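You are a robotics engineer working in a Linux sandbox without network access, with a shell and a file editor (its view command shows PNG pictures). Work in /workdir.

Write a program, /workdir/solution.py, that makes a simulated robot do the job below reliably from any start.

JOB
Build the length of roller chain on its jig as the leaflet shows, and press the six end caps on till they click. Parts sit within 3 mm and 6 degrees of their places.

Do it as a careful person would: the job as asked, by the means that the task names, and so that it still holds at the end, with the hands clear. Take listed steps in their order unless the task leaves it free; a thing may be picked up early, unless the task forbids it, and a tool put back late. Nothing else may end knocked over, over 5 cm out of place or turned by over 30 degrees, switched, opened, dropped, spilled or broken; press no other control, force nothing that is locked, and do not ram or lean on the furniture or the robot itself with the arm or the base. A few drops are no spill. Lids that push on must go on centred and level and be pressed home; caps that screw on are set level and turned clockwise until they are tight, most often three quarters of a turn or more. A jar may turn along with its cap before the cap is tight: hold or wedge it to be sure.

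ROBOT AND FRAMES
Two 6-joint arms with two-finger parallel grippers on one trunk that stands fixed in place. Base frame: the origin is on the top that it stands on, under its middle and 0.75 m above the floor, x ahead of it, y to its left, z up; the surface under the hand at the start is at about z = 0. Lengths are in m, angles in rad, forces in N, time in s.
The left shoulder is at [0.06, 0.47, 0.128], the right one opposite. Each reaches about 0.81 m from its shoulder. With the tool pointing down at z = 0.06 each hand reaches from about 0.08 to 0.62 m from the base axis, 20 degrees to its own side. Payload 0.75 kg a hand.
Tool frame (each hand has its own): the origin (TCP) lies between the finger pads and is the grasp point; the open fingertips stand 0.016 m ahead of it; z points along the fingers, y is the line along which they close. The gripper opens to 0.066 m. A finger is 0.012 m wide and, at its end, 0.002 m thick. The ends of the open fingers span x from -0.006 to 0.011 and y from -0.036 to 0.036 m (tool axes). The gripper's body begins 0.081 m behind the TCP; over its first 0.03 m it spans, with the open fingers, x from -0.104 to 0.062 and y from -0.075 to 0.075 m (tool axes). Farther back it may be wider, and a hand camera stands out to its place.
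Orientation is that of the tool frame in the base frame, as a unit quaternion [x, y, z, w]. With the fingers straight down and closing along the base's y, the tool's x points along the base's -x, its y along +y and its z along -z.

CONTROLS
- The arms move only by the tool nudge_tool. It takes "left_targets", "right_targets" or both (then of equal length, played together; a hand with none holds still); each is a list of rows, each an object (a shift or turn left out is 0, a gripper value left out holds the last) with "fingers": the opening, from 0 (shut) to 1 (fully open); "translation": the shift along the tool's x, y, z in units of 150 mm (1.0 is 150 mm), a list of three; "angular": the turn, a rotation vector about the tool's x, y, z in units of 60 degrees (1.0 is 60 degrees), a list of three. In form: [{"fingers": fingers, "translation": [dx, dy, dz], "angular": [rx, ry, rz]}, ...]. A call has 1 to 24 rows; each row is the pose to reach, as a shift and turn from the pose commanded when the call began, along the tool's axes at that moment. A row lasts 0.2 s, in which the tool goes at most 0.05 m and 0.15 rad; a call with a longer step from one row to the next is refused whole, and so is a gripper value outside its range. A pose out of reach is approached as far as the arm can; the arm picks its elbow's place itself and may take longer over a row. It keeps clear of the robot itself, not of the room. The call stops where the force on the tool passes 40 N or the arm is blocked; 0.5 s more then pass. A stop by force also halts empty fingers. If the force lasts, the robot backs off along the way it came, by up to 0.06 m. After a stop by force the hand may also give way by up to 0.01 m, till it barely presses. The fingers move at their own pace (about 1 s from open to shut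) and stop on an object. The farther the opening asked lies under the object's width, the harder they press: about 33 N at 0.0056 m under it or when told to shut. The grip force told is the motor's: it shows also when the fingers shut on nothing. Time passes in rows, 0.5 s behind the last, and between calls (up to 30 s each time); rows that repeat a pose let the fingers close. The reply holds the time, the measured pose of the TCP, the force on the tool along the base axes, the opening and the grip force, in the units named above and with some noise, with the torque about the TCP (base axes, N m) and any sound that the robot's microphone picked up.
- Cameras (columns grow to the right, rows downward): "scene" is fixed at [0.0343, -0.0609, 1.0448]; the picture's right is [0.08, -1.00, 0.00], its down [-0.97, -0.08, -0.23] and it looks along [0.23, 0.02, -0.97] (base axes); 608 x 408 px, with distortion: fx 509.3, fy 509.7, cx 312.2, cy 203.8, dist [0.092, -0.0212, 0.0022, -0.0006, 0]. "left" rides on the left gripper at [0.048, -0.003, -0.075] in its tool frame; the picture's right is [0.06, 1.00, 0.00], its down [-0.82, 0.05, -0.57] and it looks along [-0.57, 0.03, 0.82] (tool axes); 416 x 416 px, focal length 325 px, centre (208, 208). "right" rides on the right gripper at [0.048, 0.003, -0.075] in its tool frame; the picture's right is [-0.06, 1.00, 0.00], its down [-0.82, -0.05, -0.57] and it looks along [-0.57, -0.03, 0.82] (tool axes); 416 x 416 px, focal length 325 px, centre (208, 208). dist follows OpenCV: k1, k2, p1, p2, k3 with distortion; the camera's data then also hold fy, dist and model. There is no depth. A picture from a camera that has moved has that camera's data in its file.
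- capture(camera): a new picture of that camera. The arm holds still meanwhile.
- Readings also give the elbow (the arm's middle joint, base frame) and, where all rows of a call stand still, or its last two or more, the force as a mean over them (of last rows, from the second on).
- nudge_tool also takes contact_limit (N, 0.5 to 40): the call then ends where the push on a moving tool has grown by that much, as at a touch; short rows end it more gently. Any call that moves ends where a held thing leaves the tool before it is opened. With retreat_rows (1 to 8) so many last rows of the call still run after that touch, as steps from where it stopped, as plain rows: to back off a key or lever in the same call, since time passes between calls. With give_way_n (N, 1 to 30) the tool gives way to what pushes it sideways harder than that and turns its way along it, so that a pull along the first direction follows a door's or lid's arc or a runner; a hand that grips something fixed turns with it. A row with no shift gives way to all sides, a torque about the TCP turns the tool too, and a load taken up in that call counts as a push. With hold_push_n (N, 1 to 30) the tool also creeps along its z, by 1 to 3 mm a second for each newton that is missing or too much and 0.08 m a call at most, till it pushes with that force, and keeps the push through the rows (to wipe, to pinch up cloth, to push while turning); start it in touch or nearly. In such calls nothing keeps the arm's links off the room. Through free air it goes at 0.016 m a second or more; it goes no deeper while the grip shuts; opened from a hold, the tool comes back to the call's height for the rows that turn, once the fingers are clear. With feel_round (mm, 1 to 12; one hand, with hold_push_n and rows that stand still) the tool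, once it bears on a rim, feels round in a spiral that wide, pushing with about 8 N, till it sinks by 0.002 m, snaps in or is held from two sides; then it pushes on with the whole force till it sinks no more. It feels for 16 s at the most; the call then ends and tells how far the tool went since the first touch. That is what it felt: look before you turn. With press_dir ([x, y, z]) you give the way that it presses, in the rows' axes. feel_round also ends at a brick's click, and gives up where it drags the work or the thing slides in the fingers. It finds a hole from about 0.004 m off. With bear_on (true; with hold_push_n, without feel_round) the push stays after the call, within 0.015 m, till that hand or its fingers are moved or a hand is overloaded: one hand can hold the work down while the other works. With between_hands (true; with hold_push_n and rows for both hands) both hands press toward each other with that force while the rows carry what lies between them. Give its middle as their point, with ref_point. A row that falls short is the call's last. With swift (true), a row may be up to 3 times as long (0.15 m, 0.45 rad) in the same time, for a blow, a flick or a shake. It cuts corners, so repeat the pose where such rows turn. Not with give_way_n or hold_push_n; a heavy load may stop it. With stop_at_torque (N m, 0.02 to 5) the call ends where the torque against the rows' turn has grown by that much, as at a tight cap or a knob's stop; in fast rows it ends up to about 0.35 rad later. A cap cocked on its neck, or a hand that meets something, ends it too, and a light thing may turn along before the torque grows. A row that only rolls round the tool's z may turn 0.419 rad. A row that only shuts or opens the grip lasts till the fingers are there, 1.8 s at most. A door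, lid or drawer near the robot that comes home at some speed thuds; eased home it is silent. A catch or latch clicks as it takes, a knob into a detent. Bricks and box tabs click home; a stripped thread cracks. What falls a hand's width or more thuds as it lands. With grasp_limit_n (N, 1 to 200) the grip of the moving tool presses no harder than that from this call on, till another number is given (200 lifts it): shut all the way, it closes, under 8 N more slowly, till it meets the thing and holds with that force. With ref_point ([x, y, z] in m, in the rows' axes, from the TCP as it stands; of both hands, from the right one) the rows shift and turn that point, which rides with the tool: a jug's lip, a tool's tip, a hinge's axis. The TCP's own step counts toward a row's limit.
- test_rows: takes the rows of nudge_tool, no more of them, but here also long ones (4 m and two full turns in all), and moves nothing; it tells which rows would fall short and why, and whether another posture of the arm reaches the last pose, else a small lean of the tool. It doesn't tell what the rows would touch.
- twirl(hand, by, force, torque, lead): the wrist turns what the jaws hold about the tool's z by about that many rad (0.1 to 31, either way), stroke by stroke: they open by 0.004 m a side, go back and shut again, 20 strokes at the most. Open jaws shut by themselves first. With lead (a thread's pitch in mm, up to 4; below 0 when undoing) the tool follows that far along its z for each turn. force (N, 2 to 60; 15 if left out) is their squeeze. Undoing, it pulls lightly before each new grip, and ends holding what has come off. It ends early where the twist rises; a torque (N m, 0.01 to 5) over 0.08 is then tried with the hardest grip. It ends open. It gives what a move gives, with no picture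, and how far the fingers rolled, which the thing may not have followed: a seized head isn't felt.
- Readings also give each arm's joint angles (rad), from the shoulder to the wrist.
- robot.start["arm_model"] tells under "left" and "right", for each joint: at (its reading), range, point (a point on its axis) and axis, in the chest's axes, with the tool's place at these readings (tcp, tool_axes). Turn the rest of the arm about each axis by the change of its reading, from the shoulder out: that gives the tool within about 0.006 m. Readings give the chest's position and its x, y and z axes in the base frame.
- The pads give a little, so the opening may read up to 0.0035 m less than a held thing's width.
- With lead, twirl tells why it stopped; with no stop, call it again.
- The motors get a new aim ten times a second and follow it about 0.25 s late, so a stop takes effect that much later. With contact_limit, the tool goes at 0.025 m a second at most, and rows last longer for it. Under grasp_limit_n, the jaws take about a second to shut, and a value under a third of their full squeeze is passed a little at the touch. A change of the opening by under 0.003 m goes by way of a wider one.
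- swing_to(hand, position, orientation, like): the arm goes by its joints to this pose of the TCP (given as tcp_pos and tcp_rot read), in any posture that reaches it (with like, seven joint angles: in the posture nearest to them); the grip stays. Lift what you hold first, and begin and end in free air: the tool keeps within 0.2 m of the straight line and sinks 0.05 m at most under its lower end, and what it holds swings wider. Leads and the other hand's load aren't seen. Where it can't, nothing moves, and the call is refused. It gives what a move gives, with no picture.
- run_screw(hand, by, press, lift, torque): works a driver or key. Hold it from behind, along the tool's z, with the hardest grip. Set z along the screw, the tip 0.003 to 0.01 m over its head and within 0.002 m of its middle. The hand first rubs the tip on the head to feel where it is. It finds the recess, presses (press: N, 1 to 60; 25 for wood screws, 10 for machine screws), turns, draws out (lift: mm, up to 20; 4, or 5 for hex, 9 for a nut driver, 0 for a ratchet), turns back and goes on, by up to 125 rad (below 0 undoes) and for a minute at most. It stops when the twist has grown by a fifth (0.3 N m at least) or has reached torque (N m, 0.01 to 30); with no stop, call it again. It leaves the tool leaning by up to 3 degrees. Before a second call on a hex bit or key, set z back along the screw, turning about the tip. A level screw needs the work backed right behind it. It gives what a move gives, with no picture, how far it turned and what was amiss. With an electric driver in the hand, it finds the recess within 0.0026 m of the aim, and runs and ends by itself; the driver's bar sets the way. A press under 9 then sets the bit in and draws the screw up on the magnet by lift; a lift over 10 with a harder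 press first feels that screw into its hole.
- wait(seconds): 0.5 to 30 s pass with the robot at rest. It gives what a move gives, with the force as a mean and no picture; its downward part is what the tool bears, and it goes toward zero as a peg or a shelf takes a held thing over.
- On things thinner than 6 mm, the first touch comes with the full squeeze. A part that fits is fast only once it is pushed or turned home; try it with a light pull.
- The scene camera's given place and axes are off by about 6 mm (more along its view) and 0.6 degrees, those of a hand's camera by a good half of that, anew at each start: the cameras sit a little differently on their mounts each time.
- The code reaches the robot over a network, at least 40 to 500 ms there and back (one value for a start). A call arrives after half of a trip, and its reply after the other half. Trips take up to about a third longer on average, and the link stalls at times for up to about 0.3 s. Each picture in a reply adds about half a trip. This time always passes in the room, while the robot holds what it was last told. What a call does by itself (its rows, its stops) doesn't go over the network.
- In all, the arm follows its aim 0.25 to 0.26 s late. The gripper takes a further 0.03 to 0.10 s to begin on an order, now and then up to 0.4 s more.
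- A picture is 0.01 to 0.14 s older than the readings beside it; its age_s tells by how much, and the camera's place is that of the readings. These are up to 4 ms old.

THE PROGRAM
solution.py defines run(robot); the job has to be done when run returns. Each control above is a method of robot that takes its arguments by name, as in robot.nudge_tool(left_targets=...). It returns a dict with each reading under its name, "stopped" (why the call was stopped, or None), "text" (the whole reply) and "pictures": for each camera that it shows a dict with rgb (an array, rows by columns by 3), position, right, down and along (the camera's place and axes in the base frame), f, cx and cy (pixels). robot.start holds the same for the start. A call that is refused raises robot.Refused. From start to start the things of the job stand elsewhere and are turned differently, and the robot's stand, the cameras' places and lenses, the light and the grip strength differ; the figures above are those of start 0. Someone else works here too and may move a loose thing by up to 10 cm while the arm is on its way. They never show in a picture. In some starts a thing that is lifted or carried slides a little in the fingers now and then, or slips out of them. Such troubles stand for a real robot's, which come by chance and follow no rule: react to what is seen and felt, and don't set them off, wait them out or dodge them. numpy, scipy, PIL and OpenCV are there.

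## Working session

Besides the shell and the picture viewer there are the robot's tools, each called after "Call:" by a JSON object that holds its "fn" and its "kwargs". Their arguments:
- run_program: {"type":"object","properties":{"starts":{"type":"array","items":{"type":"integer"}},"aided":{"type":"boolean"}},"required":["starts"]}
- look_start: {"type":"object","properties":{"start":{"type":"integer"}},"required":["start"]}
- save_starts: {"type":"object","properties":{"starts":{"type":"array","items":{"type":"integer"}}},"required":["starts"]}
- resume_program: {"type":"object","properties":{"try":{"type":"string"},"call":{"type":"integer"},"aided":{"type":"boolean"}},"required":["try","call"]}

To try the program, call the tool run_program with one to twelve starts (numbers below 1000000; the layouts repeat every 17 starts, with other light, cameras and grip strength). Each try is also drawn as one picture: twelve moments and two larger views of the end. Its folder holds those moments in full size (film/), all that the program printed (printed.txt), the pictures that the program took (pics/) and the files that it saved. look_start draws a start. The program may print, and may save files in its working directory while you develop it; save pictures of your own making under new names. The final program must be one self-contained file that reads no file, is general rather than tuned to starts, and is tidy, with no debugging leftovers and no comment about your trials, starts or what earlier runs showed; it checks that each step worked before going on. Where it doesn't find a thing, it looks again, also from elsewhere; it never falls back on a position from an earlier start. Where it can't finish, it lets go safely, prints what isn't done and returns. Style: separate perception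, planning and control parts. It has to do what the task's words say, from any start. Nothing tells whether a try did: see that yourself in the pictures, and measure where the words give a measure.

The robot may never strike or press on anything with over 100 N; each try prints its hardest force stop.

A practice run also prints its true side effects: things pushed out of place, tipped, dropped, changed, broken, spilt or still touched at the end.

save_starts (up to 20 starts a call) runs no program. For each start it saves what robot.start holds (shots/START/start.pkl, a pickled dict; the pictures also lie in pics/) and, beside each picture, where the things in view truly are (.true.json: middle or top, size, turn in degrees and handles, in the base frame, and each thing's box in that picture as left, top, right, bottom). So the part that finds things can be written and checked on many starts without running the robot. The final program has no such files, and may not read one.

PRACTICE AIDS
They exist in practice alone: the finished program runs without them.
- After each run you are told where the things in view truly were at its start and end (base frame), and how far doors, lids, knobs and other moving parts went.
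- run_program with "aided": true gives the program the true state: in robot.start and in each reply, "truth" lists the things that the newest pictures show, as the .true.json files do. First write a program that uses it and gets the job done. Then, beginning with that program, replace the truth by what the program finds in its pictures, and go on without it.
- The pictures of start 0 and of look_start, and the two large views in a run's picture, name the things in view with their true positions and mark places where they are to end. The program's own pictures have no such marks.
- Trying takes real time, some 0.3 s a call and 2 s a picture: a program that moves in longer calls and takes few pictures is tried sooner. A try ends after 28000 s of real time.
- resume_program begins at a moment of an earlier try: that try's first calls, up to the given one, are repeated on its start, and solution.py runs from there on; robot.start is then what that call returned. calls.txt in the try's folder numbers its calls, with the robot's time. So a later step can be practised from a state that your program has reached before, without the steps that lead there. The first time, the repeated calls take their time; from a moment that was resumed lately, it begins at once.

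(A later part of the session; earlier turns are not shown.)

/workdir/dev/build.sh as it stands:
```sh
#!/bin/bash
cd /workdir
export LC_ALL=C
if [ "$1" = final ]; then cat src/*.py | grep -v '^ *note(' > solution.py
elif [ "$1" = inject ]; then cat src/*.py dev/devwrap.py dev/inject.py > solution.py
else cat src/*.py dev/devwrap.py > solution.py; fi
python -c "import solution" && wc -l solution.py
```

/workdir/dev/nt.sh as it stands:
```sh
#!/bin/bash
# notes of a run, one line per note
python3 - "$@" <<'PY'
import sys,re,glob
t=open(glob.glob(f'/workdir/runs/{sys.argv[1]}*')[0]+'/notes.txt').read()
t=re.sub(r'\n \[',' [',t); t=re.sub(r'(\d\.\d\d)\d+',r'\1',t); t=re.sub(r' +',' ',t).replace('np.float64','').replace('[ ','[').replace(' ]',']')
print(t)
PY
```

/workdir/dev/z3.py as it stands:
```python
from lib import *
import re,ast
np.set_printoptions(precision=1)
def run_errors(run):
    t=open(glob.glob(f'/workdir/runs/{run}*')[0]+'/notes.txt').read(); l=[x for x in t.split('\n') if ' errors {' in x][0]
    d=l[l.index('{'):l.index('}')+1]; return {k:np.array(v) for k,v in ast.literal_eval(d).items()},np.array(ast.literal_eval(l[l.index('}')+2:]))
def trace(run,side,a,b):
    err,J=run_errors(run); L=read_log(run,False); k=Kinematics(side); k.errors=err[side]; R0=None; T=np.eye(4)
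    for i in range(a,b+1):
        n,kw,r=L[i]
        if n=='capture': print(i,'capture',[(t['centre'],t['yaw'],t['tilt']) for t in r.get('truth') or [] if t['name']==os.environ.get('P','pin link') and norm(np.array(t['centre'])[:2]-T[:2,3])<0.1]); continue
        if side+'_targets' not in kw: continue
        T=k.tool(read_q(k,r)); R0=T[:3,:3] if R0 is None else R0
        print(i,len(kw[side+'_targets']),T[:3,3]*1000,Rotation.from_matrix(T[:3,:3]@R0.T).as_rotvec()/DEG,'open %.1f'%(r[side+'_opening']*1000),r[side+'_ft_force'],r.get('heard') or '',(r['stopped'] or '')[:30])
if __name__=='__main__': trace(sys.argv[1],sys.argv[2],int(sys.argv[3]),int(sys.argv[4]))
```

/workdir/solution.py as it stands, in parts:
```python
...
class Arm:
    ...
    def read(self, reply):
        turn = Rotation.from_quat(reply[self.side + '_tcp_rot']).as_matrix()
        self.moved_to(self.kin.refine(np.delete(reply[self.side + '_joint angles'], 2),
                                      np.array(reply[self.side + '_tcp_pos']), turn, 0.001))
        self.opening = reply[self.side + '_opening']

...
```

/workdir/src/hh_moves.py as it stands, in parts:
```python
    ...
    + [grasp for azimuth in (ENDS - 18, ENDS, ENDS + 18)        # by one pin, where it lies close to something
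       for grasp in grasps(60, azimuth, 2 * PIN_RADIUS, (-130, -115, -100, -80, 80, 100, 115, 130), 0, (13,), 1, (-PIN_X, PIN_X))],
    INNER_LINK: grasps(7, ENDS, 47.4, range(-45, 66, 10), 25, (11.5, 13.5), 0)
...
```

Call:
{"fn": "run_program", "kwargs": {"starts": [196,179,213,230,247,214]}}

```text
start 196: the program ran to its end; ended at 420 s after 157 calls; force stops 0; side effects: none; picture: runs/032_start196/film.png
truly, at the start (base frame, m): pin link middle [0.195, 0.077, 0.073], turned 118.0 degrees; pin link middle [0.35, -0.01, 0.073], turned -9.0 degrees; pin link middle [0.423, 0.33, 0.073], turned 104.0 degrees; outer plate middle [0.211, 0.263, 0.025], turned -95.0 degrees; inner link middle [0.133, 0.368, 0.007], turned 175.0 degrees; inner link middle [0.361, 0.408, 0.023], turned -44.0 degrees; conveyor roller middle [0.283, -0.208, 0.07], turned -89.0 degrees; conveyor roller middle [0.284, -0.273, 0.07], turned -89.0 degrees; conveyor roller middle [0.286, -0.338, 0.07], turned -89.0 degrees; conveyor roller middle [0.343, -0.206, 0.07], turned -89.0 degrees; conveyor roller middle [0.344, -0.271, 0.07], turned -89.0 degrees; conveyor roller middle [0.346, -0.336, 0.07], turned -89.0 degrees; end cap middle [0.181, -0.211, 0.023], turned -89.0 degrees; end cap middle [0.182, -0.276, 0.023], turned -89.0 degrees; end cap middle [0.184, -0.341, 0.023], turned -89.0 degrees; end cap middle [0.228, -0.209, 0.023], turned -89.0 degrees
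truly, at the end (base frame, m): pin link middle [0.195, 0.077, 0.073], turned 118.0 degrees; outer plate middle [0.224, 0.403, 0.025], turned -95.0 degrees; pin link middle [0.35, -0.01, 0.073], turned -9.0 degrees; outer plate middle [0.217, 0.333, 0.025], turned -95.0 degrees; pin link middle [0.423, 0.33, 0.073], turned 104.0 degrees; outer plate middle [0.211, 0.263, 0.025], turned -95.0 degrees; inner link middle [0.137, -0.063, 0.007], turned -90.0 degrees; inner link middle [0.361, 0.408, 0.023], turned -44.0 degrees; conveyor roller middle [0.283, -0.208, 0.07], turned -89.0 degrees; conveyor roller middle [0.284, -0.273, 0.07], turned -89.0 degrees; conveyor roller middle [0.286, -0.338, 0.07], turned -89.0 degrees; conveyor roller middle [0.343, -0.206, 0.07], turned -89.0 degrees; conveyor roller middle [0.344, -0.271, 0.07], turned -89.0 degrees; conveyor roller middle [0.346, -0.336, 0.07], turned -89.0 degrees; end cap middle [0.181, -0.211, 0.023], turned -89.0 degrees; end cap middle [0.182, -0.276, 0.023], turned -89.0 degrees
inner link [131.5 369.9   7. ] cost 5.8 open 24 30 [16.  0.  7.]
PICKED True
Not done: pin link 1, pin link 2, pin link 3, inner link 1, inner link 2, outer plate 1, outer plate 2, outer plate 3, roller 1, roller 2, roller 3, roller 4, roller 5, roller 6, end cap 1, end cap 2, end cap 3, end cap 4, end cap 5, end cap 6
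calls 157 real 443 cpu 79

start 179: the program ran to its end; ended at 376 s after 153 calls; force stops 0; side effects: none; picture: runs/032_start179/film.png
truly, at the start (base frame, m): pin link middle [0.195, 0.077, 0.073], turned 118.0 degrees; outer plate middle [0.224, 0.403, 0.025], turned -95.0 degrees; pin link middle [0.35, -0.01, 0.073], turned -9.0 degrees; pin link middle [0.423, 0.33, 0.073], turned 104.0 degrees; inner link middle [0.133, 0.368, 0.007], turned 175.0 degrees; inner link middle [0.361, 0.407, 0.023], turned -44.0 degrees; conveyor roller middle [0.282, -0.208, 0.07], turned -89.0 degrees; conveyor roller middle [0.284, -0.273, 0.07], turned -89.0 degrees; conveyor roller middle [0.286, -0.338, 0.07], turned -89.0 degrees; conveyor roller middle [0.342, -0.207, 0.07], turned -89.0 degrees; conveyor roller middle [0.344, -0.272, 0.07], turned -89.0 degrees; conveyor roller middle [0.346, -0.336, 0.07], turned -89.0 degrees; end cap middle [0.18, -0.211, 0.023], turned -89.0 degrees; end cap middle [0.182, -0.276, 0.023], turned -89.0 degrees; end cap middle [0.184, -0.341, 0.023], turned -89.0 degrees; end cap middle [0.227, -0.209, 0.023], turned -89.0 degrees
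truly, at the end (base frame, m): pin link middle [0.195, 0.077, 0.073], turned 118.0 degrees; outer plate middle [0.224, 0.403, 0.025], turned -95.0 degrees; pin link middle [0.35, -0.01, 0.073], turned -9.0 degrees; outer plate middle [0.218, 0.333, 0.025], turned -95.0 degrees; pin link middle [0.423, 0.33, 0.073], turned 104.0 degrees; outer plate middle [0.211, 0.263, 0.025], turned -95.0 degrees; inner link middle [0.38, 0.097, 0.007], turned -120.0 degrees; inner link middle [0.361, 0.407, 0.023], turned -44.0 degrees; conveyor roller middle [0.282, -0.208, 0.07], turned -89.0 degrees; conveyor roller middle [0.284, -0.273, 0.07], turned -89.0 degrees; conveyor roller middle [0.286, -0.338, 0.07], turned -89.0 degrees; conveyor roller middle [0.342, -0.207, 0.07], turned -89.0 degrees; conveyor roller middle [0.344, -0.272, 0.07], turned -89.0 degrees; conveyor roller middle [0.346, -0.336, 0.07], turned -89.0 degrees; end cap middle [0.18, -0.211, 0.023], turned -89.0 degrees; end cap middle [0.182, -0.276, 0.023], turned -89.0 degrees
inner link [131.9 370.    7. ] cost 5.8 open 24 30 [16.  0.  7.]
PICKED True
Not done: pin link 1, pin link 2, pin link 3, inner link 1, inner link 2, outer plate 1, outer plate 2, outer plate 3, roller 1, roller 2, roller 3, roller 4, roller 5, roller 6, end cap 1, end cap 2, end cap 3, end cap 4, end cap 5, end cap 6
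calls 153 real 425 cpu 79

start 213: the program ran to its end; ended at 402 s after 150 calls; force stops 0; side effects: none; picture: runs/032_start213/film.png
truly, at the start (base frame, m): pin link middle [0.195, 0.077, 0.073], turned 118.0 degrees; outer plate middle [0.224, 0.403, 0.025], turned -95.0 degrees; pin link middle [0.35, -0.01, 0.073], turned -9.0 degrees; outer plate middle [0.217, 0.333, 0.025], turned -95.0 degrees; pin link middle [0.423, 0.33, 0.073], turned 104.0 degrees; inner link middle [0.133, 0.368, 0.007], turned 175.0 degrees; inner link middle [0.361, 0.408, 0.023], turned -44.0 degrees; conveyor roller middle [0.283, -0.208, 0.07], turned -89.0 degrees; conveyor roller middle [0.284, -0.273, 0.07], turned -89.0 degrees; conveyor roller middle [0.286, -0.338, 0.07], turned -89.0 degrees; conveyor roller middle [0.343, -0.206, 0.07], turned -89.0 degrees; conveyor roller middle [0.344, -0.271, 0.07], turned -89.0 degrees; conveyor roller middle [0.346, -0.336, 0.07], turned -89.0 degrees; end cap middle [0.181, -0.211, 0.023], turned -89.0 degrees; end cap middle [0.182, -0.276, 0.023], turned -89.0 degrees; end cap middle [0.184, -0.341, 0.023], turned -89.0 degrees
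truly, at the end (base frame, m): pin link middle [0.195, 0.077, 0.073], turned 118.0 degrees; outer plate middle [0.224, 0.403, 0.025], turned -95.0 degrees; pin link middle [0.35, -0.01, 0.073], turned -9.0 degrees; outer plate middle [0.217, 0.333, 0.025], turned -95.0 degrees; pin link middle [0.423, 0.33, 0.073], turned 104.0 degrees; inner link middle [0.139, -0.065, 0.007], turned -90.0 degrees; inner link middle [0.361, 0.408, 0.023], turned -44.0 degrees; conveyor roller middle [0.283, -0.208, 0.07], turned -89.0 degrees; conveyor roller middle [0.284, -0.273, 0.07], turned -89.0 degrees; conveyor roller middle [0.286, -0.338, 0.07], turned -89.0 degrees; conveyor roller middle [0.343, -0.206, 0.07], turned -89.0 degrees; conveyor roller middle [0.344, -0.271, 0.07], turned -89.0 degrees; conveyor roller middle [0.346, -0.336, 0.07], turned -89.0 degrees; end cap middle [0.181, -0.211, 0.023], turned -89.0 degrees; end cap middle [0.182, -0.276, 0.023], turned -89.0 degrees; end cap middle [0.184, -0.341, 0.023], turned -89.0 degrees
inner link [132.3 369.9   7.1] cost 5.5 open 24 30 [16.  0.  7.]
PICKED True
Not done: pin link 1, pin link 2, pin link 3, inner link 1, inner link 2, outer plate 1, outer plate 2, outer plate 3, roller 1, roller 2, roller 3, roller 4, roller 5, roller 6, end cap 1, end cap 2, end cap 3, end cap 4, end cap 5, end cap 6
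calls 150 real 431 cpu 79

start 230: the program ran to its end; ended at 353 s after 156 calls; force stops 0; side effects: none; picture: runs/032_start230/film.png
truly, at the start (base frame, m): pin link middle [0.195, 0.077, 0.073], turned 118.0 degrees; outer plate middle [0.224, 0.403, 0.025], turned -95.0 degrees; pin link middle [0.35, -0.01, 0.073], turned -9.0 degrees; pin link middle [0.423, 0.33, 0.073], turned 104.0 degrees; outer plate middle [0.211, 0.263, 0.025], turned -95.0 degrees; inner link middle [0.133, 0.368, 0.007], turned 175.0 degrees; inner link middle [0.361, 0.408, 0.023], turned -44.0 degrees; conveyor roller middle [0.283, -0.208, 0.07], turned -89.0 degrees; conveyor roller middle [0.284, -0.273, 0.07], turned -89.0 degrees; conveyor roller middle [0.286, -0.338, 0.07], turned -89.0 degrees; conveyor roller middle [0.343, -0.206, 0.07], turned -89.0 degrees; conveyor roller middle [0.344, -0.271, 0.07], turned -89.0 degrees; conveyor roller middle [0.346, -0.336, 0.07], turned -89.0 degrees; end cap middle [0.181, -0.211, 0.023], turned -89.0 degrees; end cap middle [0.182, -0.276, 0.023], turned -89.0 degrees; end cap middle [0.184, -0.341, 0.023], turned -89.0 degrees
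truly, at the end (base frame, m): pin link middle [0.195, 0.077, 0.073], turned 118.0 degrees; outer plate middle [0.224, 0.403, 0.025], turned -95.0 degrees; pin link middle [0.35, -0.01, 0.073], turned -9.0 degrees; pin link middle [0.423, 0.33, 0.073], turned 104.0 degrees; outer plate middle [0.211, 0.263, 0.025], turned -95.0 degrees; inner link middle [0.142, -0.064, 0.007], turned -90.0 degrees; inner link middle [0.361, 0.408, 0.023], turned -44.0 degrees; conveyor roller middle [0.283, -0.208, 0.07], turned -89.0 degrees; conveyor roller middle [0.284, -0.273, 0.07], turned -89.0 degrees; conveyor roller middle [0.286, -0.338, 0.07], turned -89.0 degrees; conveyor roller middle [0.343, -0.206, 0.07], turned -89.0 degrees; conveyor roller middle [0.344, -0.271, 0.07], turned -89.0 degrees; conveyor roller middle [0.346, -0.336, 0.07], turned -89.0 degrees; end cap middle [0.181, -0.211, 0.023], turned -89.0 degrees; end cap middle [0.182, -0.276, 0.023], turned -89.0 degrees; end cap middle [0.184, -0.341, 0.023], turned -89.0 degrees
inner link [131.6 369.2   6.9] cost 5.6 open 24 30 [16.  0.  7.]
PICKED True
Not done: pin link 1, pin link 2, pin link 3, inner link 1, inner link 2, outer plate 1, outer plate 2, outer plate 3, roller 1, roller 2, roller 3, roller 4, roller 5, roller 6, end cap 1, end cap 2, end cap 3, end cap 4, end cap 5, end cap 6
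calls 156 real 403 cpu 83

start 247: the program ran to its end; ended at 375 s after 157 calls; force stops 0; side effects: none; picture: runs/032_start247/film.png
truly, at the start (base frame, m): pin link middle [0.195, 0.077, 0.073], turned 118.0 degrees; outer plate middle [0.224, 0.403, 0.025], turned -95.0 degrees; pin link middle [0.35, -0.01, 0.073], turned -9.0 degrees; outer plate middle [0.217, 0.333, 0.025], turned -95.0 degrees; pin link middle [0.423, 0.33, 0.073], turned 104.0 degrees; outer plate middle [0.211, 0.263, 0.025], turned -95.0 degrees; inner link middle [0.133, 0.368, 0.007], turned 175.0 degrees; inner link middle [0.361, 0.408, 0.023], turned -44.0 degrees; conveyor roller middle [0.283, -0.208, 0.07], turned -89.0 degrees; conveyor roller middle [0.284, -0.273, 0.07], turned -89.0 degrees; conveyor roller middle [0.286, -0.338, 0.07], turned -89.0 degrees; conveyor roller middle [0.343, -0.206, 0.07], turned -89.0 degrees; conveyor roller middle [0.344, -0.271, 0.07], turned -89.0 degrees; conveyor roller middle [0.346, -0.336, 0.07], turned -89.0 degrees; end cap middle [0.181, -0.211, 0.023], turned -89.0 degrees; end cap middle [0.182, -0.276, 0.023], turned -89.0 degrees
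truly, at the end (base frame, m): pin link middle [0.195, 0.077, 0.073], turned 118.0 degrees; outer plate middle [0.224, 0.403, 0.025], turned -95.0 degrees; pin link middle [0.35, -0.01, 0.073], turned -9.0 degrees; outer plate middle [0.217, 0.333, 0.025], turned -95.0 degrees; pin link middle [0.423, 0.33, 0.073], turned 104.0 degrees; outer plate middle [0.211, 0.263, 0.025], turned -95.0 degrees; inner link middle [0.139, -0.065, 0.007], turned -90.0 degrees; inner link middle [0.361, 0.408, 0.023], turned -44.0 degrees; conveyor roller middle [0.283, -0.208, 0.07], turned -89.0 degrees; conveyor roller middle [0.284, -0.273, 0.07], turned -89.0 degrees; conveyor roller middle [0.286, -0.338, 0.07], turned -89.0 degrees; conveyor roller middle [0.343, -0.206, 0.07], turned -89.0 degrees; conveyor roller middle [0.344, -0.271, 0.07], turned -89.0 degrees; conveyor roller middle [0.346, -0.336, 0.07], turned -89.0 degrees; end cap middle [0.181, -0.211, 0.023], turned -89.0 degrees; end cap middle [0.182, -0.276, 0.023], turned -89.0 degrees
inner link [131.5 369.9   7.2] cost 5.4 open 24 30 [16.  0.  7.]
PICKED True
Not done: pin link 1, pin link 2, pin link 3, inner link 1, inner link 2, outer plate 1, outer plate 2, outer plate 3, roller 1, roller 2, roller 3, roller 4, roller 5, roller 6, end cap 1, end cap 2, end cap 3, end cap 4, end cap 5, end cap 6
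calls 157 real 415 cpu 78

start 214: the program ran to its end; ended at 422 s after 149 calls; force stops 0; side effects: none; picture: runs/032_start214/film.png
truly, at the start (base frame, m): pin link middle [0.38, 0.145, 0.073], turned -80.0 degrees; outer plate middle [0.206, 0.423, 0.025], turned -92.0 degrees; pin link middle [0.357, 0.01, 0.073], turned 84.0 degrees; outer plate middle [0.203, 0.353, 0.025], turned -92.0 degrees; pin link middle [0.397, 0.409, 0.073], turned -178.0 degrees; outer plate middle [0.2, 0.283, 0.025], turned -92.0 degrees; inner link middle [0.192, 0.026, 0.007], turned 85.0 degrees; conveyor roller middle [0.26, -0.17, 0.07], turned -87.0 degrees; conveyor roller middle [0.264, -0.234, 0.07], turned -87.0 degrees; conveyor roller middle [0.267, -0.299, 0.07], turned -87.0 degrees; conveyor roller middle [0.32, -0.166, 0.07], turned -87.0 degrees; conveyor roller middle [0.323, -0.231, 0.07], turned -87.0 degrees; conveyor roller middle [0.327, -0.296, 0.07], turned -87.0 degrees; end cap middle [0.158, -0.176, 0.023], turned -87.0 degrees; end cap middle [0.162, -0.241, 0.023], turned -87.0 degrees; end cap middle [0.166, -0.305, 0.023], turned -87.0 degrees
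truly, at the end (base frame, m): pin link middle [0.38, 0.145, 0.073], turned -80.0 degrees; outer plate middle [0.123, 0.101, 0.001], turned -59.0 degrees; pin link middle [0.357, 0.01, 0.073], turned 84.0 degrees; outer plate middle [0.203, 0.353, 0.025], turned -92.0 degrees; pin link middle [0.397, 0.409, 0.073], turned -178.0 degrees; outer plate middle [0.2, 0.283, 0.025], turned -92.0 degrees; inner link middle [0.192, 0.026, 0.007], turned 85.0 degrees; conveyor roller middle [0.26, -0.17, 0.07], turned -87.0 degrees; conveyor roller middle [0.264, -0.234, 0.07], turned -87.0 degrees; conveyor roller middle [0.267, -0.299, 0.07], turned -87.0 degrees; conveyor roller middle [0.32, -0.166, 0.07], turned -87.0 degrees; conveyor roller middle [0.323, -0.231, 0.07], turned -87.0 degrees; conveyor roller middle [0.327, -0.296, 0.07], turned -87.0 degrees; end cap middle [0.158, -0.176, 0.023], turned -87.0 degrees; end cap middle [0.162, -0.241, 0.023], turned -87.0 degrees; end cap middle [0.166, -0.305, 0.023], turned -87.0 degrees
outer plate [202.9 421.4  25.5] cost 4.2 open 24 30 [0.  0.  1.1]
PICKED True
Not done: pin link 1, pin link 2, pin link 3, inner link 1, inner link 2, outer plate 1, outer plate 2, outer plate 3, roller 1, roller 2, roller 3, roller 4, roller 5, roller 6, end cap 1, end cap 2, end cap 3, end cap 4, end cap 5, end cap 6
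calls 149 real 380 cpu 68
```

```bash
cd /workdir; for n in 196 179 213 230 247 214; do dev/nt.sh 032_start$n | grep -E "!!|settled|take|SETBACK" | cut -c1-150; done; dev/resume.sh 029_start198 "(0,1)" 2 2>&1 | tail -2 | cut -c1-200
```

```text
#132 settled [0.2 -0.6 -0.3]
#133 take miss [0.1 -0.7 -0.3] open 14.3
#136 settled [0.2 -0.4 0.3]
#137 take miss [-0. -0.2 0.] open 14.3
#129 settled [0.2 -0.4 0.3]
#130 take miss [-0.5 -0.7 -0.] open 14.3
#133 settled [0.5 -0.3 0.]
#134 take miss [0.5 -0.2 0.] open 14.3
#136 settled [0.9 -0.9 0.6]
#137 take miss [0.8 -0.6 0.3] open 14.4
#131 settled [0.8 -0.3 0.3]
#132 take miss [0.7 -0.1 0.4] open 15.2
```

Call:
{"fn": "resume_program", "kwargs": {"try": "029_start198", "call": 262, "aided": true}}

```text
start 198: the program ran to its end; ended at 1435 s after 339 calls; force stops 0; side effects: none; picture: runs/033_start198/film.png
truly, at the start (base frame, m): pin link middle [0.408, 0.088, 0.073], turned 99.0 degrees; pin link middle [0.078, 0.299, 0.073], turned -71.0 degrees; pin link middle [0.344, 0.093, 0.073], turned -7.0 degrees; outer plate middle [0.217, 0.21, 0.025], turned -90.0 degrees; inner link middle [0.389, 0.218, 0.014], turned 169.0 degrees; inner link middle [0.374, 0.436, 0.007], turned -177.0 degrees; conveyor roller middle [0.315, -0.241, 0.07], turned -93.0 degrees; conveyor roller middle [0.311, -0.306, 0.07], turned -93.0 degrees; conveyor roller middle [0.308, -0.371, 0.07], turned -93.0 degrees; conveyor roller middle [0.375, -0.244, 0.07], turned -93.0 degrees; conveyor roller middle [0.371, -0.309, 0.07], turned -93.0 degrees; conveyor roller middle [0.368, -0.374, 0.07], turned -93.0 degrees; end cap middle [0.227, -0.148, 0.007], turned -134.0 degrees; end cap middle [0.21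, -0.301, 0.023], turned -93.0 degrees; end cap middle [0.206, -0.366, 0.023], turned -93.0 degrees; end cap middle [0.26, -0.239, 0.023], turned -93.0 degrees
truly, at the end (base frame, m): pin link middle [0.26, -0.063, 0.084], turned 90.0 degrees; outer plate middle [0.217, 0.35, 0.025], turned -90.0 degrees; pin link middle [0.26, 0.063, 0.084], turned 90.0 degrees; outer plate middle [0.217, 0.28, 0.025], turned -90.0 degrees; pin link middle [0.26, 0.0, 0.084], turned 90.0 degrees; outer plate middle [0.217, 0.21, 0.025], turned -90.0 degrees; inner link middle [0.389, 0.218, 0.014], turned 169.0 degrees; inner link middle [0.26, 0.031, 0.029], turned -90.0 degrees; conveyor roller middle [0.315, -0.241, 0.07], turned -93.0 degrees; conveyor roller middle [0.311, -0.306, 0.07], turned -93.0 degrees; conveyor roller middle [0.308, -0.371, 0.07], turned -93.0 degrees; conveyor roller middle [0.375, -0.244, 0.07], turned -93.0 degrees; conveyor roller middle [0.371, -0.309, 0.07], turned -93.0 degrees; conveyor roller middle [0.368, -0.374, 0.07], turned -93.0 degrees; end cap middle [0.227, -0.148, 0.007], turned -134.0 degrees; end cap middle [0.21, -0.301, 0.023], turned -93.0 degrees
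Setback: stopped on the way up
Not done: inner link 1, inner link 2, outer plate 1, outer plate 2, outer plate 3, roller 1, roller 2, roller 3, roller 4, roller 5, roller 6, end cap 1, end cap 2, end cap 3, end cap 4, end cap 5, end cap 6
calls 339 real 536 cpu 210
```

```bash
cd /workdir; dev/nt.sh 033_start198 | grep -v errors | cut -c1-200 | head -50; cd dev; python z3.py 033_start198 left 128 150 2>&1 | cut -c1-150
```

```text
#75 found [0, 1, 3, 6, 6] 2
#110 found [1, 2, 3, 6, 6] 2
#115 seat pin link 1 0.67 0.67 0.5
#121 seat pin link 2 0.66 0.66 0.5
#127 side 0.62 [-0.1 0.2 -0.3 0.6 1. 0.]
#127 MOVE pin link 3 left 7.0 [420.5 15.7 5.4] [103.8 -62.7 8.2] w 5.4 lean 100 at [-15.9 0. 60.] deep 13.00
#130 close 0.64 0.69 52 [-0.3 0.1 0.1 -0. -0.3 0.]
#139 settled [0.7 -0.3 0.8]
#140 take miss [0.7 -0.2 0.6] open 4.3
#142 !! stopped in row 9 (left hand): the held thing left the tool; the commanded pose is now the measured one []
#142 SETBACK stopped on the way up
#214 found [0, 2, 3, 6, 6] 2
#248 found [1, 2, 3, 6, 6] 2
#252 seat pin link 1 0.63 0.63 0.5
#257 seat pin link 2 0.66 0.66 0.5
#261 side 0.72 [0.2 -1. -0.1 -0.1 0.2 -0.]
#261 MOVE pin link 3 right 1.4 [398.7 12.3 5.1] slot w 37.1 lean 60 at [0. 0. 45.] deep 13.00
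#264 close 0.71 0.71 64 [-0.5 0.4 0.2 0.1 0.2 -0.3]
#270 settled [0.2 0.3 -0.1]
#271 take miss [1.8 1.3 0.1] open 36.0
#276 in hand 0.78 [1.7 0.2 -0.7 0.9 -0.2 0.]
#282 dip [[0.3 0.4 -0.7] [0.4 0.4 -0.5]]
#284 in hand 0.82 [1.8 0.2 -0.9 0.6 -1. -0.]
#284 enter [[-0.7 -0. -8.3] [-0.5 -0. -7.5]]
#285 slid 2.31 [0. 0.5 2.6]
#294 seat pin link 3 0.67 0.67 0.5
#300 side 0.84 [-0. 0.1 0.1 0.2 -0. -0.1]
#300 MOVE inner link 1 left 0.9 [377.8 435.8 6.3] slot w 47.4 lean 45 at [0. 0. 7.] deep 13.5
#304 close 0.8 0.76 91 [0.4 -0.2 0.1 -0.5 -0.2 -0.1]
#308 settled [0.9 0.3 2.5]
#309 settled [0.6 0.5 0.9]
#310 take miss [0.9 0.3 0.6] open 46.1
#316 in hand 0.71 [0.4 -0.4 3.5 0.7 -0.8 0.8]
#324 dip [[-0.1 -0.8 -8.3] [-0.3 -0.8 -7.5]]
#325 in hand 0.71 [0.8 -0.5 2.9 1. -0.5 1.]
#325 enter [[-0.9 -0.9 -8.5] [-0.9 -0.9 -7.8]]
#333 slid 127.74 [1.1 -0.7 3.3]

128 18 [392.4  49.1 206.5] [0. 0. 0.] open 23.3 [-11.8, 13.8, -6.7]  
129 13 [401.3  30.6  46.7] [-0.   0.4 -0.5] open 23.3 [1.3, -1.8, 3.8]  
130 capture [([0.419, 0.016, 0.006], 3.0, 92)]
131 5 [403.9  32.3  26.4] [-0.1  0.2 -0.5] open 23.3 [2.8, -2.5, 3.1]  
132 4 [402.   30.8  23.1] [-0.2  0.2 -0.6] open 23.3 [2.7, -2.5, 4.1]  
133 2 [402.5  30.1  23.3] [-0.4  0.  -0.6] open 23.3 [-0.5, -0.8, 0.1]  
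134 2 [403.4  30.8  23.4] [-0.2 -0.3 -0.7] open 23.3 [-3.8, 5.5, 0.2]  
135 2 [402.9  29.6  23.2] [-0.5 -0.1 -0.7] open 23.3 [-1.0, 1.6, 0.7]  
136 2 [404.   30.4  23.2] [-0.3 -0.4 -0.7] open 23.3 [-5.0, 4.8, 0.0]  
137 2 [403.9  30.2  23.2] [-0.3 -0.4 -0.7] open 23.3 [0.0, -1.2, 1.0]  
138 2 [403.8  30.2  23.2] [-0.3 -0.4 -0.7] open 23.3 [4.4, -4.7, 0.5]  
139 6 [403.4  30.7  19.4] [-0.1 -0.2 -0.7] open 23.3 [2.6, -3.5, 2.8]  
140 2 [403.4  30.8  19.2] [-0.1 -0.2 -0.7] open 4.3 [-2.7, 2.7, 2.6]  
141 9 [402.   32.5  38.2] [ 0.3  0.2 -0.6] open 4.3 [0.3, -0.5, -7.0]  
142 16 [403.5  30.8 112.6] [ 0.6  0.4 -0.4] open 0.0 [5.4, -6.1, 2.7]  stopped in row 9 (left hand): 
143 2 [403.4  31.2 111.6] [ 0.7  0.4 -0.4] open 0.0 [5.6, -5.9, 2.8]  
144 10 [389.   49.4 200. ] [ 1.1  0.7 -0.4] open 0.0 [5.5, -5.1, -1.4]  
146 14 [459.6 401.3 202.6] [14.2  2.  -3.7] open 66.0 [12.3, -2.8, 3.3]  
147 capture []
148 6 [364.3 409.7 205.6] [14.2  4.  18.1] open 66.0 [8.3, -1.6, 3.2]  
149 capture []
150 10 [165.1 413.1 203.9] [ 15.2  -3.1 -26.3] open 66.0 [3.0, -1.8, 3.0]  
```

```bash
cd /workdir/src; sed -i 's/for grasp in grasps(60, azimuth, 2 \* PIN_RADIUS/for grasp in grasps(50, azimuth, 2 * PIN_RADIUS/' hh_moves.py; cat a_geometry.py | head -40; cat g_find.py
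```

```text
"""Builds a length of roller chain on its jig: pin links, inner links, outer plates, rollers, end caps."""
import itertools

import cv2
import numpy as np
from scipy.spatial.transform import Rotation

MM = 0.001
DEG = np.pi / 180
UP = np.array([0.0, 0.0, 1.0])
CHANCE = np.random.default_rng(0)


# ======================================================================================================
# Geometry. A pose is a 4 x 4 matrix, a twist is six numbers: a shift, then a rotation vector.
# ======================================================================================================

def rot_x(a):
    c, s = np.cos(a), np.sin(a)
    return np.array([[1.0, 0, 0], [0, c, -s], [0, s, c]])


def rot_y(a):
    c, s = np.cos(a), np.sin(a)
    return np.array([[c, 0, s], [0, 1.0, 0], [-s, 0, c]])


def rot_z(a):
    c, s = np.cos(a), np.sin(a)
    return np.array([[c, -s, 0], [s, c, 0], [0, 0, 1.0]])


def rotation(vector):
    return cv2.Rodrigues(np.array(vector, float))[0]


def pose(position=(0, 0, 0), turn=None):
    T = np.eye(4)
    T[:3, 3] = position
    if turn is not None:


# ======================================================================================================
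# Perception: finding the trays, the leaflet and the parts
# ======================================================================================================

SIGHT_RANGE = 0.45
CERTAIN, SURE, LIKELY, DOUBTFUL = 0.68, 0.55, 0.44, 0.3     # shares of a thing's edges that the pictures bear out
QUARTER, RAIL_TOP = np.pi / 2, PLATE_TRAY.high[2]
# How a part may lie: its turn, the yaws to try, and how far along its own z the spot that gives it away may be (mm).
USUAL_RESTS = [(PIN_LINK, np.eye(3), range(0, 180, 10), 0), (INNER_LINK, np.eye(3), range(0, 180, 12), 0),
               (OUTER_PLATE, np.eye(3), range(0, 180, 12), 0), (ROLLER, np.eye(3), [0], 0),
               (END_CAP, np.eye(3), [0], 0), (END_CAP, rot_x(QUARTER), range(0, 360, 20), 7)]
FLAT_SHAPES = (INNER_LINK, OUTER_PLATE)
OTHER_RESTS = [(shape, turn, range(0, 360, 12), shape.middle[2] / MM) for shape in FLAT_SHAPES
               for turn in [rot_y(lean * DEG) for lean in (20, 40)] + [rot_x(lean * DEG) for lean in (22, 45, 67, 90)]]


def find_tray(views, shape, low, high):
    """The tray within these bounds, or None."""
    chart = Chart(low, high, 2 * MM)
    tray = Thing(shape, chart.best_outline(chart.outlines(views, 16 * MM, 2 * MM), shape, ACROSS + steps(44, 2) * DEG)[1])
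    fit(views, [Guess(tray, ON_TABLE)], (6, 4, 2))
    return tray if support(views, tray)[0] > DOUBTFUL else None


def find_leaflet(views):
    poses = [pose([0.5, 0, 6 * MM], rot_z(ACROSS + yaw) @ rot_x(-30 * DEG)) for yaw in steps(27, 3) * DEG]
    leaflet = search(views, LEAFLET, poses, grid(steps(0.12, 0.006), steps(0.25, 0.01), [0]), 3)[0][1]
    fit(views, [Guess(leaflet, ON_TABLE, pose(leaflet.pose[:3, 3]))], (10, 6, 4, 2))
    return leaflet if support(views, leaflet)[0] > LIKELY else None


def floor_height(points, fixtures):
    """The height of the table, or of the fixture, under each point."""
    height = np.zeros(len(points))
    for thing in fixtures:
        own = carry(inverse(thing.pose), points)
        for x, y, a, b, _, top in thing.shape.boxes:
            height = np.maximum(height, top * ((np.abs(own[:, 0] - x) < a) & (np.abs(own[:, 1] - y) < b)))
    return height


def resting(shape, turn, along=0.0):
    """The shape's pose when it rests so turned on z = 0, with that point of its own z axis over the origin."""
    return pose(-turn[:, 2] * [1, 1, 0] * along - (np.vstack(shape.solids) @ turn[2]).min() * UP, turn)


def odd_spots(views, low, high, fixtures, others):
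    """Places just above the table or a fixture where the views agree that something lies, the clearest first."""
    def raised(places):
        return np.column_stack([places[:, :2], np.minimum(floor_height(places, fixtures) + 7 * MM, 25 * MM)])

    chart = Chart(low, high, 2.5 * MM)
    points = raised(chart.places.reshape(-1, 3))
    votes = np.array([np.where(norm(points - view.eye) < SIGHT_RANGE,
                               view.pick(view.oddness(fixtures, others), view.project(points)), np.inf) for view in views])
    count = np.isfinite(votes).sum(0)
    agreed = np.where(count > 1, np.take_along_axis(np.sort(votes, 0), count[None] // 4, 0)[0], 0)
    odd = cv2.GaussianBlur(agreed.reshape(chart.places.shape[:2]), (0, 0), 2).ravel()
    points, odd, spots = points[odd > 0.2], odd[odd > 0.2], []
    while odd.any():
        peak = spot = points[odd.argmax()]
        for _ in range(3):
            spot = points[(norm(points - spot) < 0.022) & (odd > 0.6 * odd.max())].mean(0)
        spots.append(raised(spot[None])[0])
        odd[np.minimum(norm(points - peak), norm(points - spot)) < 0.018] = 0
    return spots


def views_of(views, point, scenery, most=6):
    """The nearest of the views that show the point."""
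    showing = [view for view in views if norm(view.eye - point) < SIGHT_RANGE and view.shows(point[None], scenery)[0]]
    return sorted(showing, key=lambda view: norm(view.eye - point))[:most]


def around(things, point, but=None, within=0.15):
    return [thing for thing in things if thing is not but and thing.distance(point[None])[0] < within]


def suits(shape, colour):
    """Caps are orange, rollers blue, and the rest is steel."""
    red, green, blue = colour + 5
    if shape is END_CAP:
        return red > 1.33 * green
    return blue > 1.25 * red if shape is ROLLER else red < 1.2 * green and blue < 1.7 * red


def refit(views, part, scenery, tilt=0.01):
    """Fits a part that is known within a few millimetres, and notes how well the views bear it out. A cap looks much
    the same either way up, so both ways are tried."""
    def fitted(T):
        poses = [about @ pose(turn=rot_z(yaw)) @ inverse(about) @ T for yaw in yaws]
        found = search(views, part.shape, poses, grid(steps(3 * MM, MM), steps(3 * MM, MM), [0]), 0.8, scenery)[0][1]
        fit(views, [Guess(found, [2 * MM, 2 * MM, 0.7 * MM + 0.02 * tilt, tilt, tilt, 0.1])],
            (2.5, 1.5, 1.5) if tilt < 0.05 else (4, 3, 2.5, 2, 1.5), scenery)
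        found.share, amount = support(views, found, scenery)
        found.evidence = (found.share - DOUBTFUL) * amount
        return found

    scenery, about = around(scenery, part.middle, part), pose(part.middle)
    yaws = steps(0 if part.shape.round and abs(part.pose[2, 2]) > 0.9 else 6, 3) * DEG
    ways = [part.pose] + [part.pose @ part.shape.flip] * (part.shape is END_CAP)
    return max(map(fitted, ways), key=lambda found: found.share + 0.01 * found.pose[2, 2])


def sunk(part, things):
    """Whether the part reaches into the table or into one of the things; those drawn with room to spare aside."""
    things = [thing for thing in things if thing not in BODY and thing.shape is not LEAFLET]
    points = np.vstack(part.shape.solids) * [0.9, 0.85, 1] if part.shape in FLAT_SHAPES else part.shape.balls[:, :3]
    return gaps(carry(part.pose, points), np.zeros(1), things).min() < -2.5 * MM \
        or any(thing.shape is part.shape and norm(thing.middle - part.middle) < 8 * MM for thing in things)


def rested(views, spot, rests, fixtures, scenery, most=4):
    """The parts that fit best near the spot, one for each way to rest, with their scores."""
    colours = [view.colours(view.project(spot[None]))[0] for view in views]
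    floors = np.unique(floor_height(spot + grid(steps(8 * MM, 8 * MM), steps(8 * MM, 8 * MM), [0]), fixtures))
    shifts, trials = grid(steps(12 * MM, 2 * MM), steps(12 * MM, 2 * MM), [0]), []
    for (shape, turn, yaws, along), floor in itertools.product(rests, floors):
        if np.mean([suits(shape, colour) for colour in colours]) > 0.3 and (floor < RAIL_TOP - MM or turn[2, 2] > 0.9):
            rest = resting(shape, turn, along * MM)
            poses = [pose([*spot[:2], floor], rot_z(yaw * DEG)) @ rest for yaw in yaws]
            trials.append(search(views[:4], shape, poses, shifts, 1.6, scenery)[0])
    return sorted(trials, key=lambda trial: -trial[0])[:most]


def toppled(views, spot, shape, scenery):
    """Ways in which a long part may lie or lean near the spot, with their scores. A stretch of its shaft is sought
    first, and then where along that the ends are."""
    shaft, stretches, trials = SHAFTS[shape], [], []
    for yaw in np.arange(0, 360, 6) * DEG:
        poses = [pose(spot, rot_z(yaw) @ rot_x(lean * DEG)) for lean in (108, 99, 90, 81, 72, 60, 45, 30)]
        shifts = grid(steps(24 * MM, 2 * MM), [0], steps(15 * MM, 3 * MM) + 6 * MM) @ rot_z(yaw).T
        stretches.append(search(views[:5], shaft, poses, shifts, 1.6, scenery)[0])
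    for _, stretch in sorted(stretches, key=lambda entry: -entry[0])[:4]:
        fit(views, [Guess(stretch, [3 * MM] * 3 + [0.1] * 3)], (4, 3, 2, 1.5), scenery)
        about = pose(stretch.middle, stretch.pose[:3, :3])
        poses = [about @ pose(turn=flip) @ pose((along - shape.middle[2]) * UP)
                 for flip in (np.eye(3), rot_x(np.pi)) for along in steps(0.072, 0.008)]
        poses = [T for T in poses if not sunk(Thing(shape, shifted(T, 2 * MM * UP)), scenery)]
        shifts = grid(steps(MM, MM), steps(2 * MM, 2 * MM), steps(4 * MM, MM)) @ about[:3, :3].T
        trials += sorted(search(views, shape, poses, shifts, 0.8, scenery), key=lambda trial: -trial[1].evidence)[:2]
    return trials


def identify(views, trials, scenery, tilt):
    """The part among the trials that best explains what the views show, or None. Seen edge on, a plate looks like
    any straight line, so such views are no evidence of one."""
    parts = [refit(views, part, scenery, tilt) for score, part in trials if score > 0.2]
    for plate in (part for part in parts if part.shape is OUTER_PLATE):
        facing = [view for view in views if abs(unit(view.eye - plate.middle) @ plate.pose[:3, 2]) > 0.35]
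        share, amount = support(facing, plate, scenery)
        plate.evidence = (share - DOUBTFUL) * amount
    return max((part for part in parts if part.evidence > 30 and not sunk(part, scenery)),
               key=lambda part: part.evidence, default=None)


def in_hand(view, held, pinch):
    """The held part as the view shows it, in the tool's frame. It may have slid between the fingers. That it has
    turned there is believed only if the view shows it clearly, since a part that is seen end on may seem so anyway."""
    def slides(half, step):
        return grid(steps(half, step), [0], steps(half, step)) @ view.tool[:3, :3].T

    def fitted(part):
        fit([view], [Guess(part, [1.5 * MM, 0.5 * MM, 1.5 * MM, 0.015, 0.03, 0.06], about)], (7, 5, 3, 2, 1.5))
        part.share, amount = support([view], part)
        part.evidence = (part.share - 0.2) * amount
        return part

    def sought(poses, shifts):
        return [fitted(part) for _, part in search([view], held.shape, poses, shifts, 2.5)[:3]]

    expected = view.tool @ held.pose
    about = view.tool @ pose(pinch, frame_along([0, 1, 0], held.pose[:3, 2] + 0.01 * UP))
    same = fitted(Thing(held.shape, expected))
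    slid = sought([shifted(expected, slide) for slide in slides(12 * MM, 4 * MM)], slides(2.4 * MM, 1.2 * MM))
    turned = sought([about @ pose(turn=rot_y(turn)) @ inverse(about) @ expected for turn in steps(28, 2) * DEG],
                    slides(12 * MM, 1.2 * MM))
    best = max([same] + slid, key=lambda part: part.share + 0.04 * (part is same) - 0.005 * norm(part.middle - same.middle) / MM)
    best = max([best] + [part for part in turned if part.share > best.share + 0.1 and part.evidence > best.evidence],
               key=lambda part: part.share)
    best.pose = inverse(view.tool) @ best.pose
    return best


# ======================================================================================================
# Perception: what is known of the table
# ======================================================================================================

PIN_TOP = 156.5 * MM
# The leaflet's steps: the part, its places along the jig (in half pitches), its height when seated, and the height
# at which it first meets the jig or the pins.
STEPS = [(PIN_LINK, (-4, 0, 4), 11.3 * MM, JIG.high[2]), (INNER_LINK, (-2, 2), 22.2 * MM, PIN_TOP),
         (OUTER_PLATE, (-4, 0, 4), 36.1 * MM, PIN_TOP), (ROLLER, (-5, -3, -1, 1, 3, 5), 38.5 * MM, PIN_TOP),
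         (END_CAP, (-5, -3, -1, 1, 3, 5), 147.9 * MM, PIN_TOP)]
# The share of a part's edges that shows when it is on its seat, and that the chain without it does not mimic.
SEATED = {PIN_LINK: 0.4, INNER_LINK: 0.22, OUTER_PLATE: 0.36, ROLLER: 0.45, END_CAP: 0.45}
TABLE_HALF_WIDTH = 0.66


class Slot(Thing):
    """A part's place in the chain."""

    def __init__(self, shape, T, entry, number):
        super().__init__(shape, T)
        self.name = '%s %d' % (shape.name, number)
        self.depth = entry - T[2, 3]
        self.tried = self.filled = self.checked = self.home = False


class Scene:
    """The jig with its slots, the trays, the leaflet and the loose parts."""

    def __init__(self, jig):
        self.jig, self.trays, self.leaflet, self.loose = jig, [], None, []
        self.slots = [Slot(shape, jig.pose @ pose([place * PIN_X * MM, 0, seat]), entry, i + 1)
                      for shape, places, seat, entry in STEPS for i, place in enumerate(places)]
        self.low = np.array([-0.03, jig.pose[1, 3] - TABLE_HALF_WIDTH + 0.03])
        self.high = np.array([0.7, jig.pose[1, 3] + TABLE_HALF_WIDTH - 0.03])

    @property
    def fixtures(self):
        return [self.jig] + self.trays

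    @property
    def others(self):
        return BODY + [self.leaflet] * (self.leaflet is not None) + self.loose + [slot for slot in self.slots if slot.filled]

    @property
    def things(self):
        return self.fixtures + self.others

    def lacks(self, shape):
        return sum(slot.shape is shape and not slot.filled for slot in self.slots) \
            > sum(part.shape is shape for part in self.loose)

    @property
    def complete(self):
        return not any(self.lacks(step[0]) for step in STEPS)

    @property
    def due(self):
        """The empty slots of the leaflet's first unfinished step."""
        empty = [slot for slot in self.slots if not slot.filled]
        return [slot for slot in empty if slot.shape is empty[0].shape]

    def vacate(self, slot):
        """Counts the part in this slot as a loose one, and returns it."""
        slot.filled = slot.checked = slot.home = False
        self.loose.append(Thing(slot.shape, slot.pose))
        return self.loose[-1]

    def find_fixtures(self, views):
        middle = self.jig.pose[1, 3]
        trays = [find_tray(views, PLATE_TRAY, (0, middle - 0.05), (0.6, self.high[1] + 0.05)),
                 find_tray(views, ROLLER_TRAY, (0, self.low[1] - 0.05), (0.6, middle + 0.05))]
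        self.trays = [tray for tray in trays if tray is not None]
        self.leaflet = find_leaflet(views) or self.leaflet

    def spots(self, views):
        return odd_spots(views, self.low, self.high, self.fixtures, self.others)

    def explain(self, views, spot, any_posture):
        """The lacking part that gives this spot away, or None."""
        showing, scenery = views_of(views, spot, self.things), around(self.things, spot, within=0.2)
        if len(showing) < 2 or any(part.distance(spot[None])[0] < 8 * MM for part in self.loose):
            return None
        rests = [rest for rest in USUAL_RESTS + OTHER_RESTS * any_posture if self.lacks(rest[0])]
        trials = rested(showing, spot, rests, self.fixtures, scenery, 7 if any_posture else 4)
        for shape in SHAFTS:
            trials += toppled(showing, spot, shape, scenery) if any_posture and self.lacks(shape) else []
        return identify(showing, trials, scenery, 0.12 if any_posture else 0.01)

    def blind_spots(self, views):
        """Places within the arms' reach that hardly any view shows."""
        points = grid(np.arange(0, 0.58, 0.03), np.arange(self.low[1], self.high[1], 0.03), [0.025])
        points = points[(np.hypot(points[:, 0] - 0.06, np.abs(points[:, 1]) - 0.47) < 0.6)
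                        & (gaps(points, np.zeros(1), self.others) > 0.02)]
        counts = sum(view.shows(points, self.others) & (norm(points - view.eye) < SIGHT_RANGE) for view in views)
        points, spots = points[counts < 3], []
        while len(points):
            spots.append(points[(norm(points[:, None] - points) < 0.07).sum(1).argmax()])
            points = points[norm(points - spots[-1]) > 0.07]
        return spots

    def find_parts(self, views):
        """Adds the parts that lie as usual and show clearly."""
        for most in (45, 10):
            for spot in [] if self.complete else self.spots(views)[:most]:
                part = self.explain(views, spot, False)
                if part is not None and part.share > SURE:
                    self.loose.append(part)

    def find_odd_parts(self, views):
        """Adds, of each kind that is lacking, the likeliest part in any posture."""
        spots, added = [] if self.complete else self.spots(views)[:12], set()
        for part in sorted(filter(None, (self.explain(views, spot, True) for spot in spots)), key=lambda part: -part.evidence):
            if part.share > LIKELY and part.shape not in added and not sunk(part, self.loose):
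                self.loose.append(part)
                added.add(part.shape)

    def follow(self, views, part):
        """Fits a loose part anew, in other postures too if it fits poorly. Returns whether it is still there."""
        things = [thing for thing in self.things if thing is not part]
        level, tilted = (refit(views, part, things, tilt) for tilt in (0.01, 0.12))
        best = tilted if tilted.share > level.share + 0.06 else level
        if best.share < CERTAIN and part.shape in FLAT_SHAPES:
            near, yaws = around(things, part.middle), heading(part.pose) / DEG + np.r_[steps(3, 3), 180 + steps(3, 3)]
            rests = [(shape, turn, yaws, along) for shape, turn, _, along in USUAL_RESTS + OTHER_RESTS if shape is part.shape]
            others = [refit(views, trial, near, 0.12) for _, trial in rested(views, part.middle, rests, self.fixtures, near, 8)]
            best = max([best] + [other for other in others if other.share > SURE],
                       key=lambda found: found.share + 0.08 * (found is best) - sunk(found, near))
        part.share = best.share
        if best.share > LIKELY - 0.04:
            part.pose = best.pose
        return best.share > LIKELY - 0.04

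    def forget_moved_parts(self, views):
        for part in list(self.loose):
            showing = views_of(views, part.middle, [thing for thing in self.things if thing is not part])
            enough = min(part.share - 0.08, SURE)
            if sunk(part, self.slots) or not (showing and self.follow(showing, part) and part.share > enough):
                self.loose.remove(part)

    def strays(self, views):
        """The trays and parts that the views should show well but don't."""
        strays = []
        for thing in self.trays + self.loose:
            near = [view for view in views if norm(view.eye - thing.middle) < SIGHT_RANGE - 0.07]
            share, amount = support(near, thing, around(self.things, thing.middle, thing))
            if amount > 80 and share < DOUBTFUL and refit(near, thing, self.things).share < DOUBTFUL + 0.05:
                strays.append(thing)
        return strays

    def seated(self, views, slot):
        """Whether the views show a part on the slot's seat, and do not show it better farther up."""
        scenery, shifts = around(self.things, slot.middle, slot), grid(steps(MM, MM), steps(MM, MM), [0])
        heights = np.arange(-1, slot.depth / MM + 4, 1.5) * MM
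        scores = np.array([search(views, slot.shape, [shifted(slot.pose, height * UP)], shifts, 0.8, scenery)[0][0]
                           for height in heights])
        seated = scores[heights < 3 * MM].max()
        note('seat', slot.name, round(seated, 2), round(scores.max(), 2), heights[scores.argmax()] * 1000)
        return seated > max(SEATED[slot.shape], scores.max() - 0.08)
```

```bash
cd /workdir; dev/build.sh final; awk 'length>120 {print FILENAME":"FNR": "length}' solution.py | wc -l; awk 'length>125 {print FNR": "$0}' solution.py; python - <<'EOF'
import ast,collections,re
src=open('/workdir/solution.py').read(); t=ast.parse(src)
words=collections.Counter(re.findall(r'[A-Za-z_]\w*',src))
for n in ast.walk(t):
    if isinstance(n,(ast.FunctionDef,ast.ClassDef)) and words[n.name]<2 and not n.name.startswith('__'): print('unused def',n.name)
    if isinstance(n,ast.FunctionDef):
        st={x.id for x in ast.walk(n) if isinstance(x,ast.Name) and isinstance(x.ctx,ast.Store)}|{a.arg for a in n.args.args}
        ld={x.id for x in ast.walk(n) if isinstance(x,ast.Name) and isinstance(x.ctx,ast.Load)}
        u=st-ld-{'_','self'}
        if u: print(n.name,u)
for n in t.body:
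    if isinstance(n,ast.Assign):
        for x in ast.walk(n):
            if isinstance(x,ast.Name) and isinstance(x.ctx,ast.Store) and words[x.id]<2: print('unused const',x.id)
attrs={x.attr for x in ast.walk(t) if isinstance(x,ast.Attribute) and isinstance(x.ctx,ast.Store)}-{x.attr for x in ast.walk(t) if isinstance(x,ast.Attribute) and isinstance(x.ctx,ast.Load)}
print(attrs)
EOF
grep -n -i "trial\|earlier run\|start [0-9]\|debug" solution.py | grep "#\|\"\"\"" | cut -c1-160
```

```text
2149 solution.py
24
400: BODY = [Thing(POLE, pose())] + [Thing(post_shape('arm base', (106, 8), (70, 130)), pose([0.06, y, 0])) for y in (0.47, -0.47)]
1019:     best = max([same] + slid, key=lambda part: part.share + 0.04 * (part is same) - 0.005 * norm(part.middle - same.middle) / MM)
1137:         for part in sorted(filter(None, (self.explain(views, spot, True) for spot in spots)), key=lambda part: -part.evidence):
1149:             rests = [(shape, turn, yaws, along) for shape, turn, _, along in USUAL_RESTS + OTHER_RESTS if shape is part.shape]
1150:             others = [refit(views, trial, near, 0.12) for _, trial in rested(views, part.middle, rests, self.fixtures, near, 8)]
1352:        for grasp in grasps(50, azimuth, 2 * PIN_RADIUS, (-130, -115, -100, -80, 80, 100, 115, 130), 0, (13,), 1, (-PIN_X, PIN_X))],
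1999:             self.look_over([spot for spot in scene.spots(views)[:most] for _ in range(2)] + scene.blind_spots(views)[:6], views)
2028:         expect((share > DOUBTFUL or amount < 15) and part.strayed(before) < 7 * MM, 'the %s is not as it seemed' % part.shape.name)
support {'dark'}
set()
987:    """The part among the trials that best explains what the views show, or None. Seen edge on, a plate looks like
```

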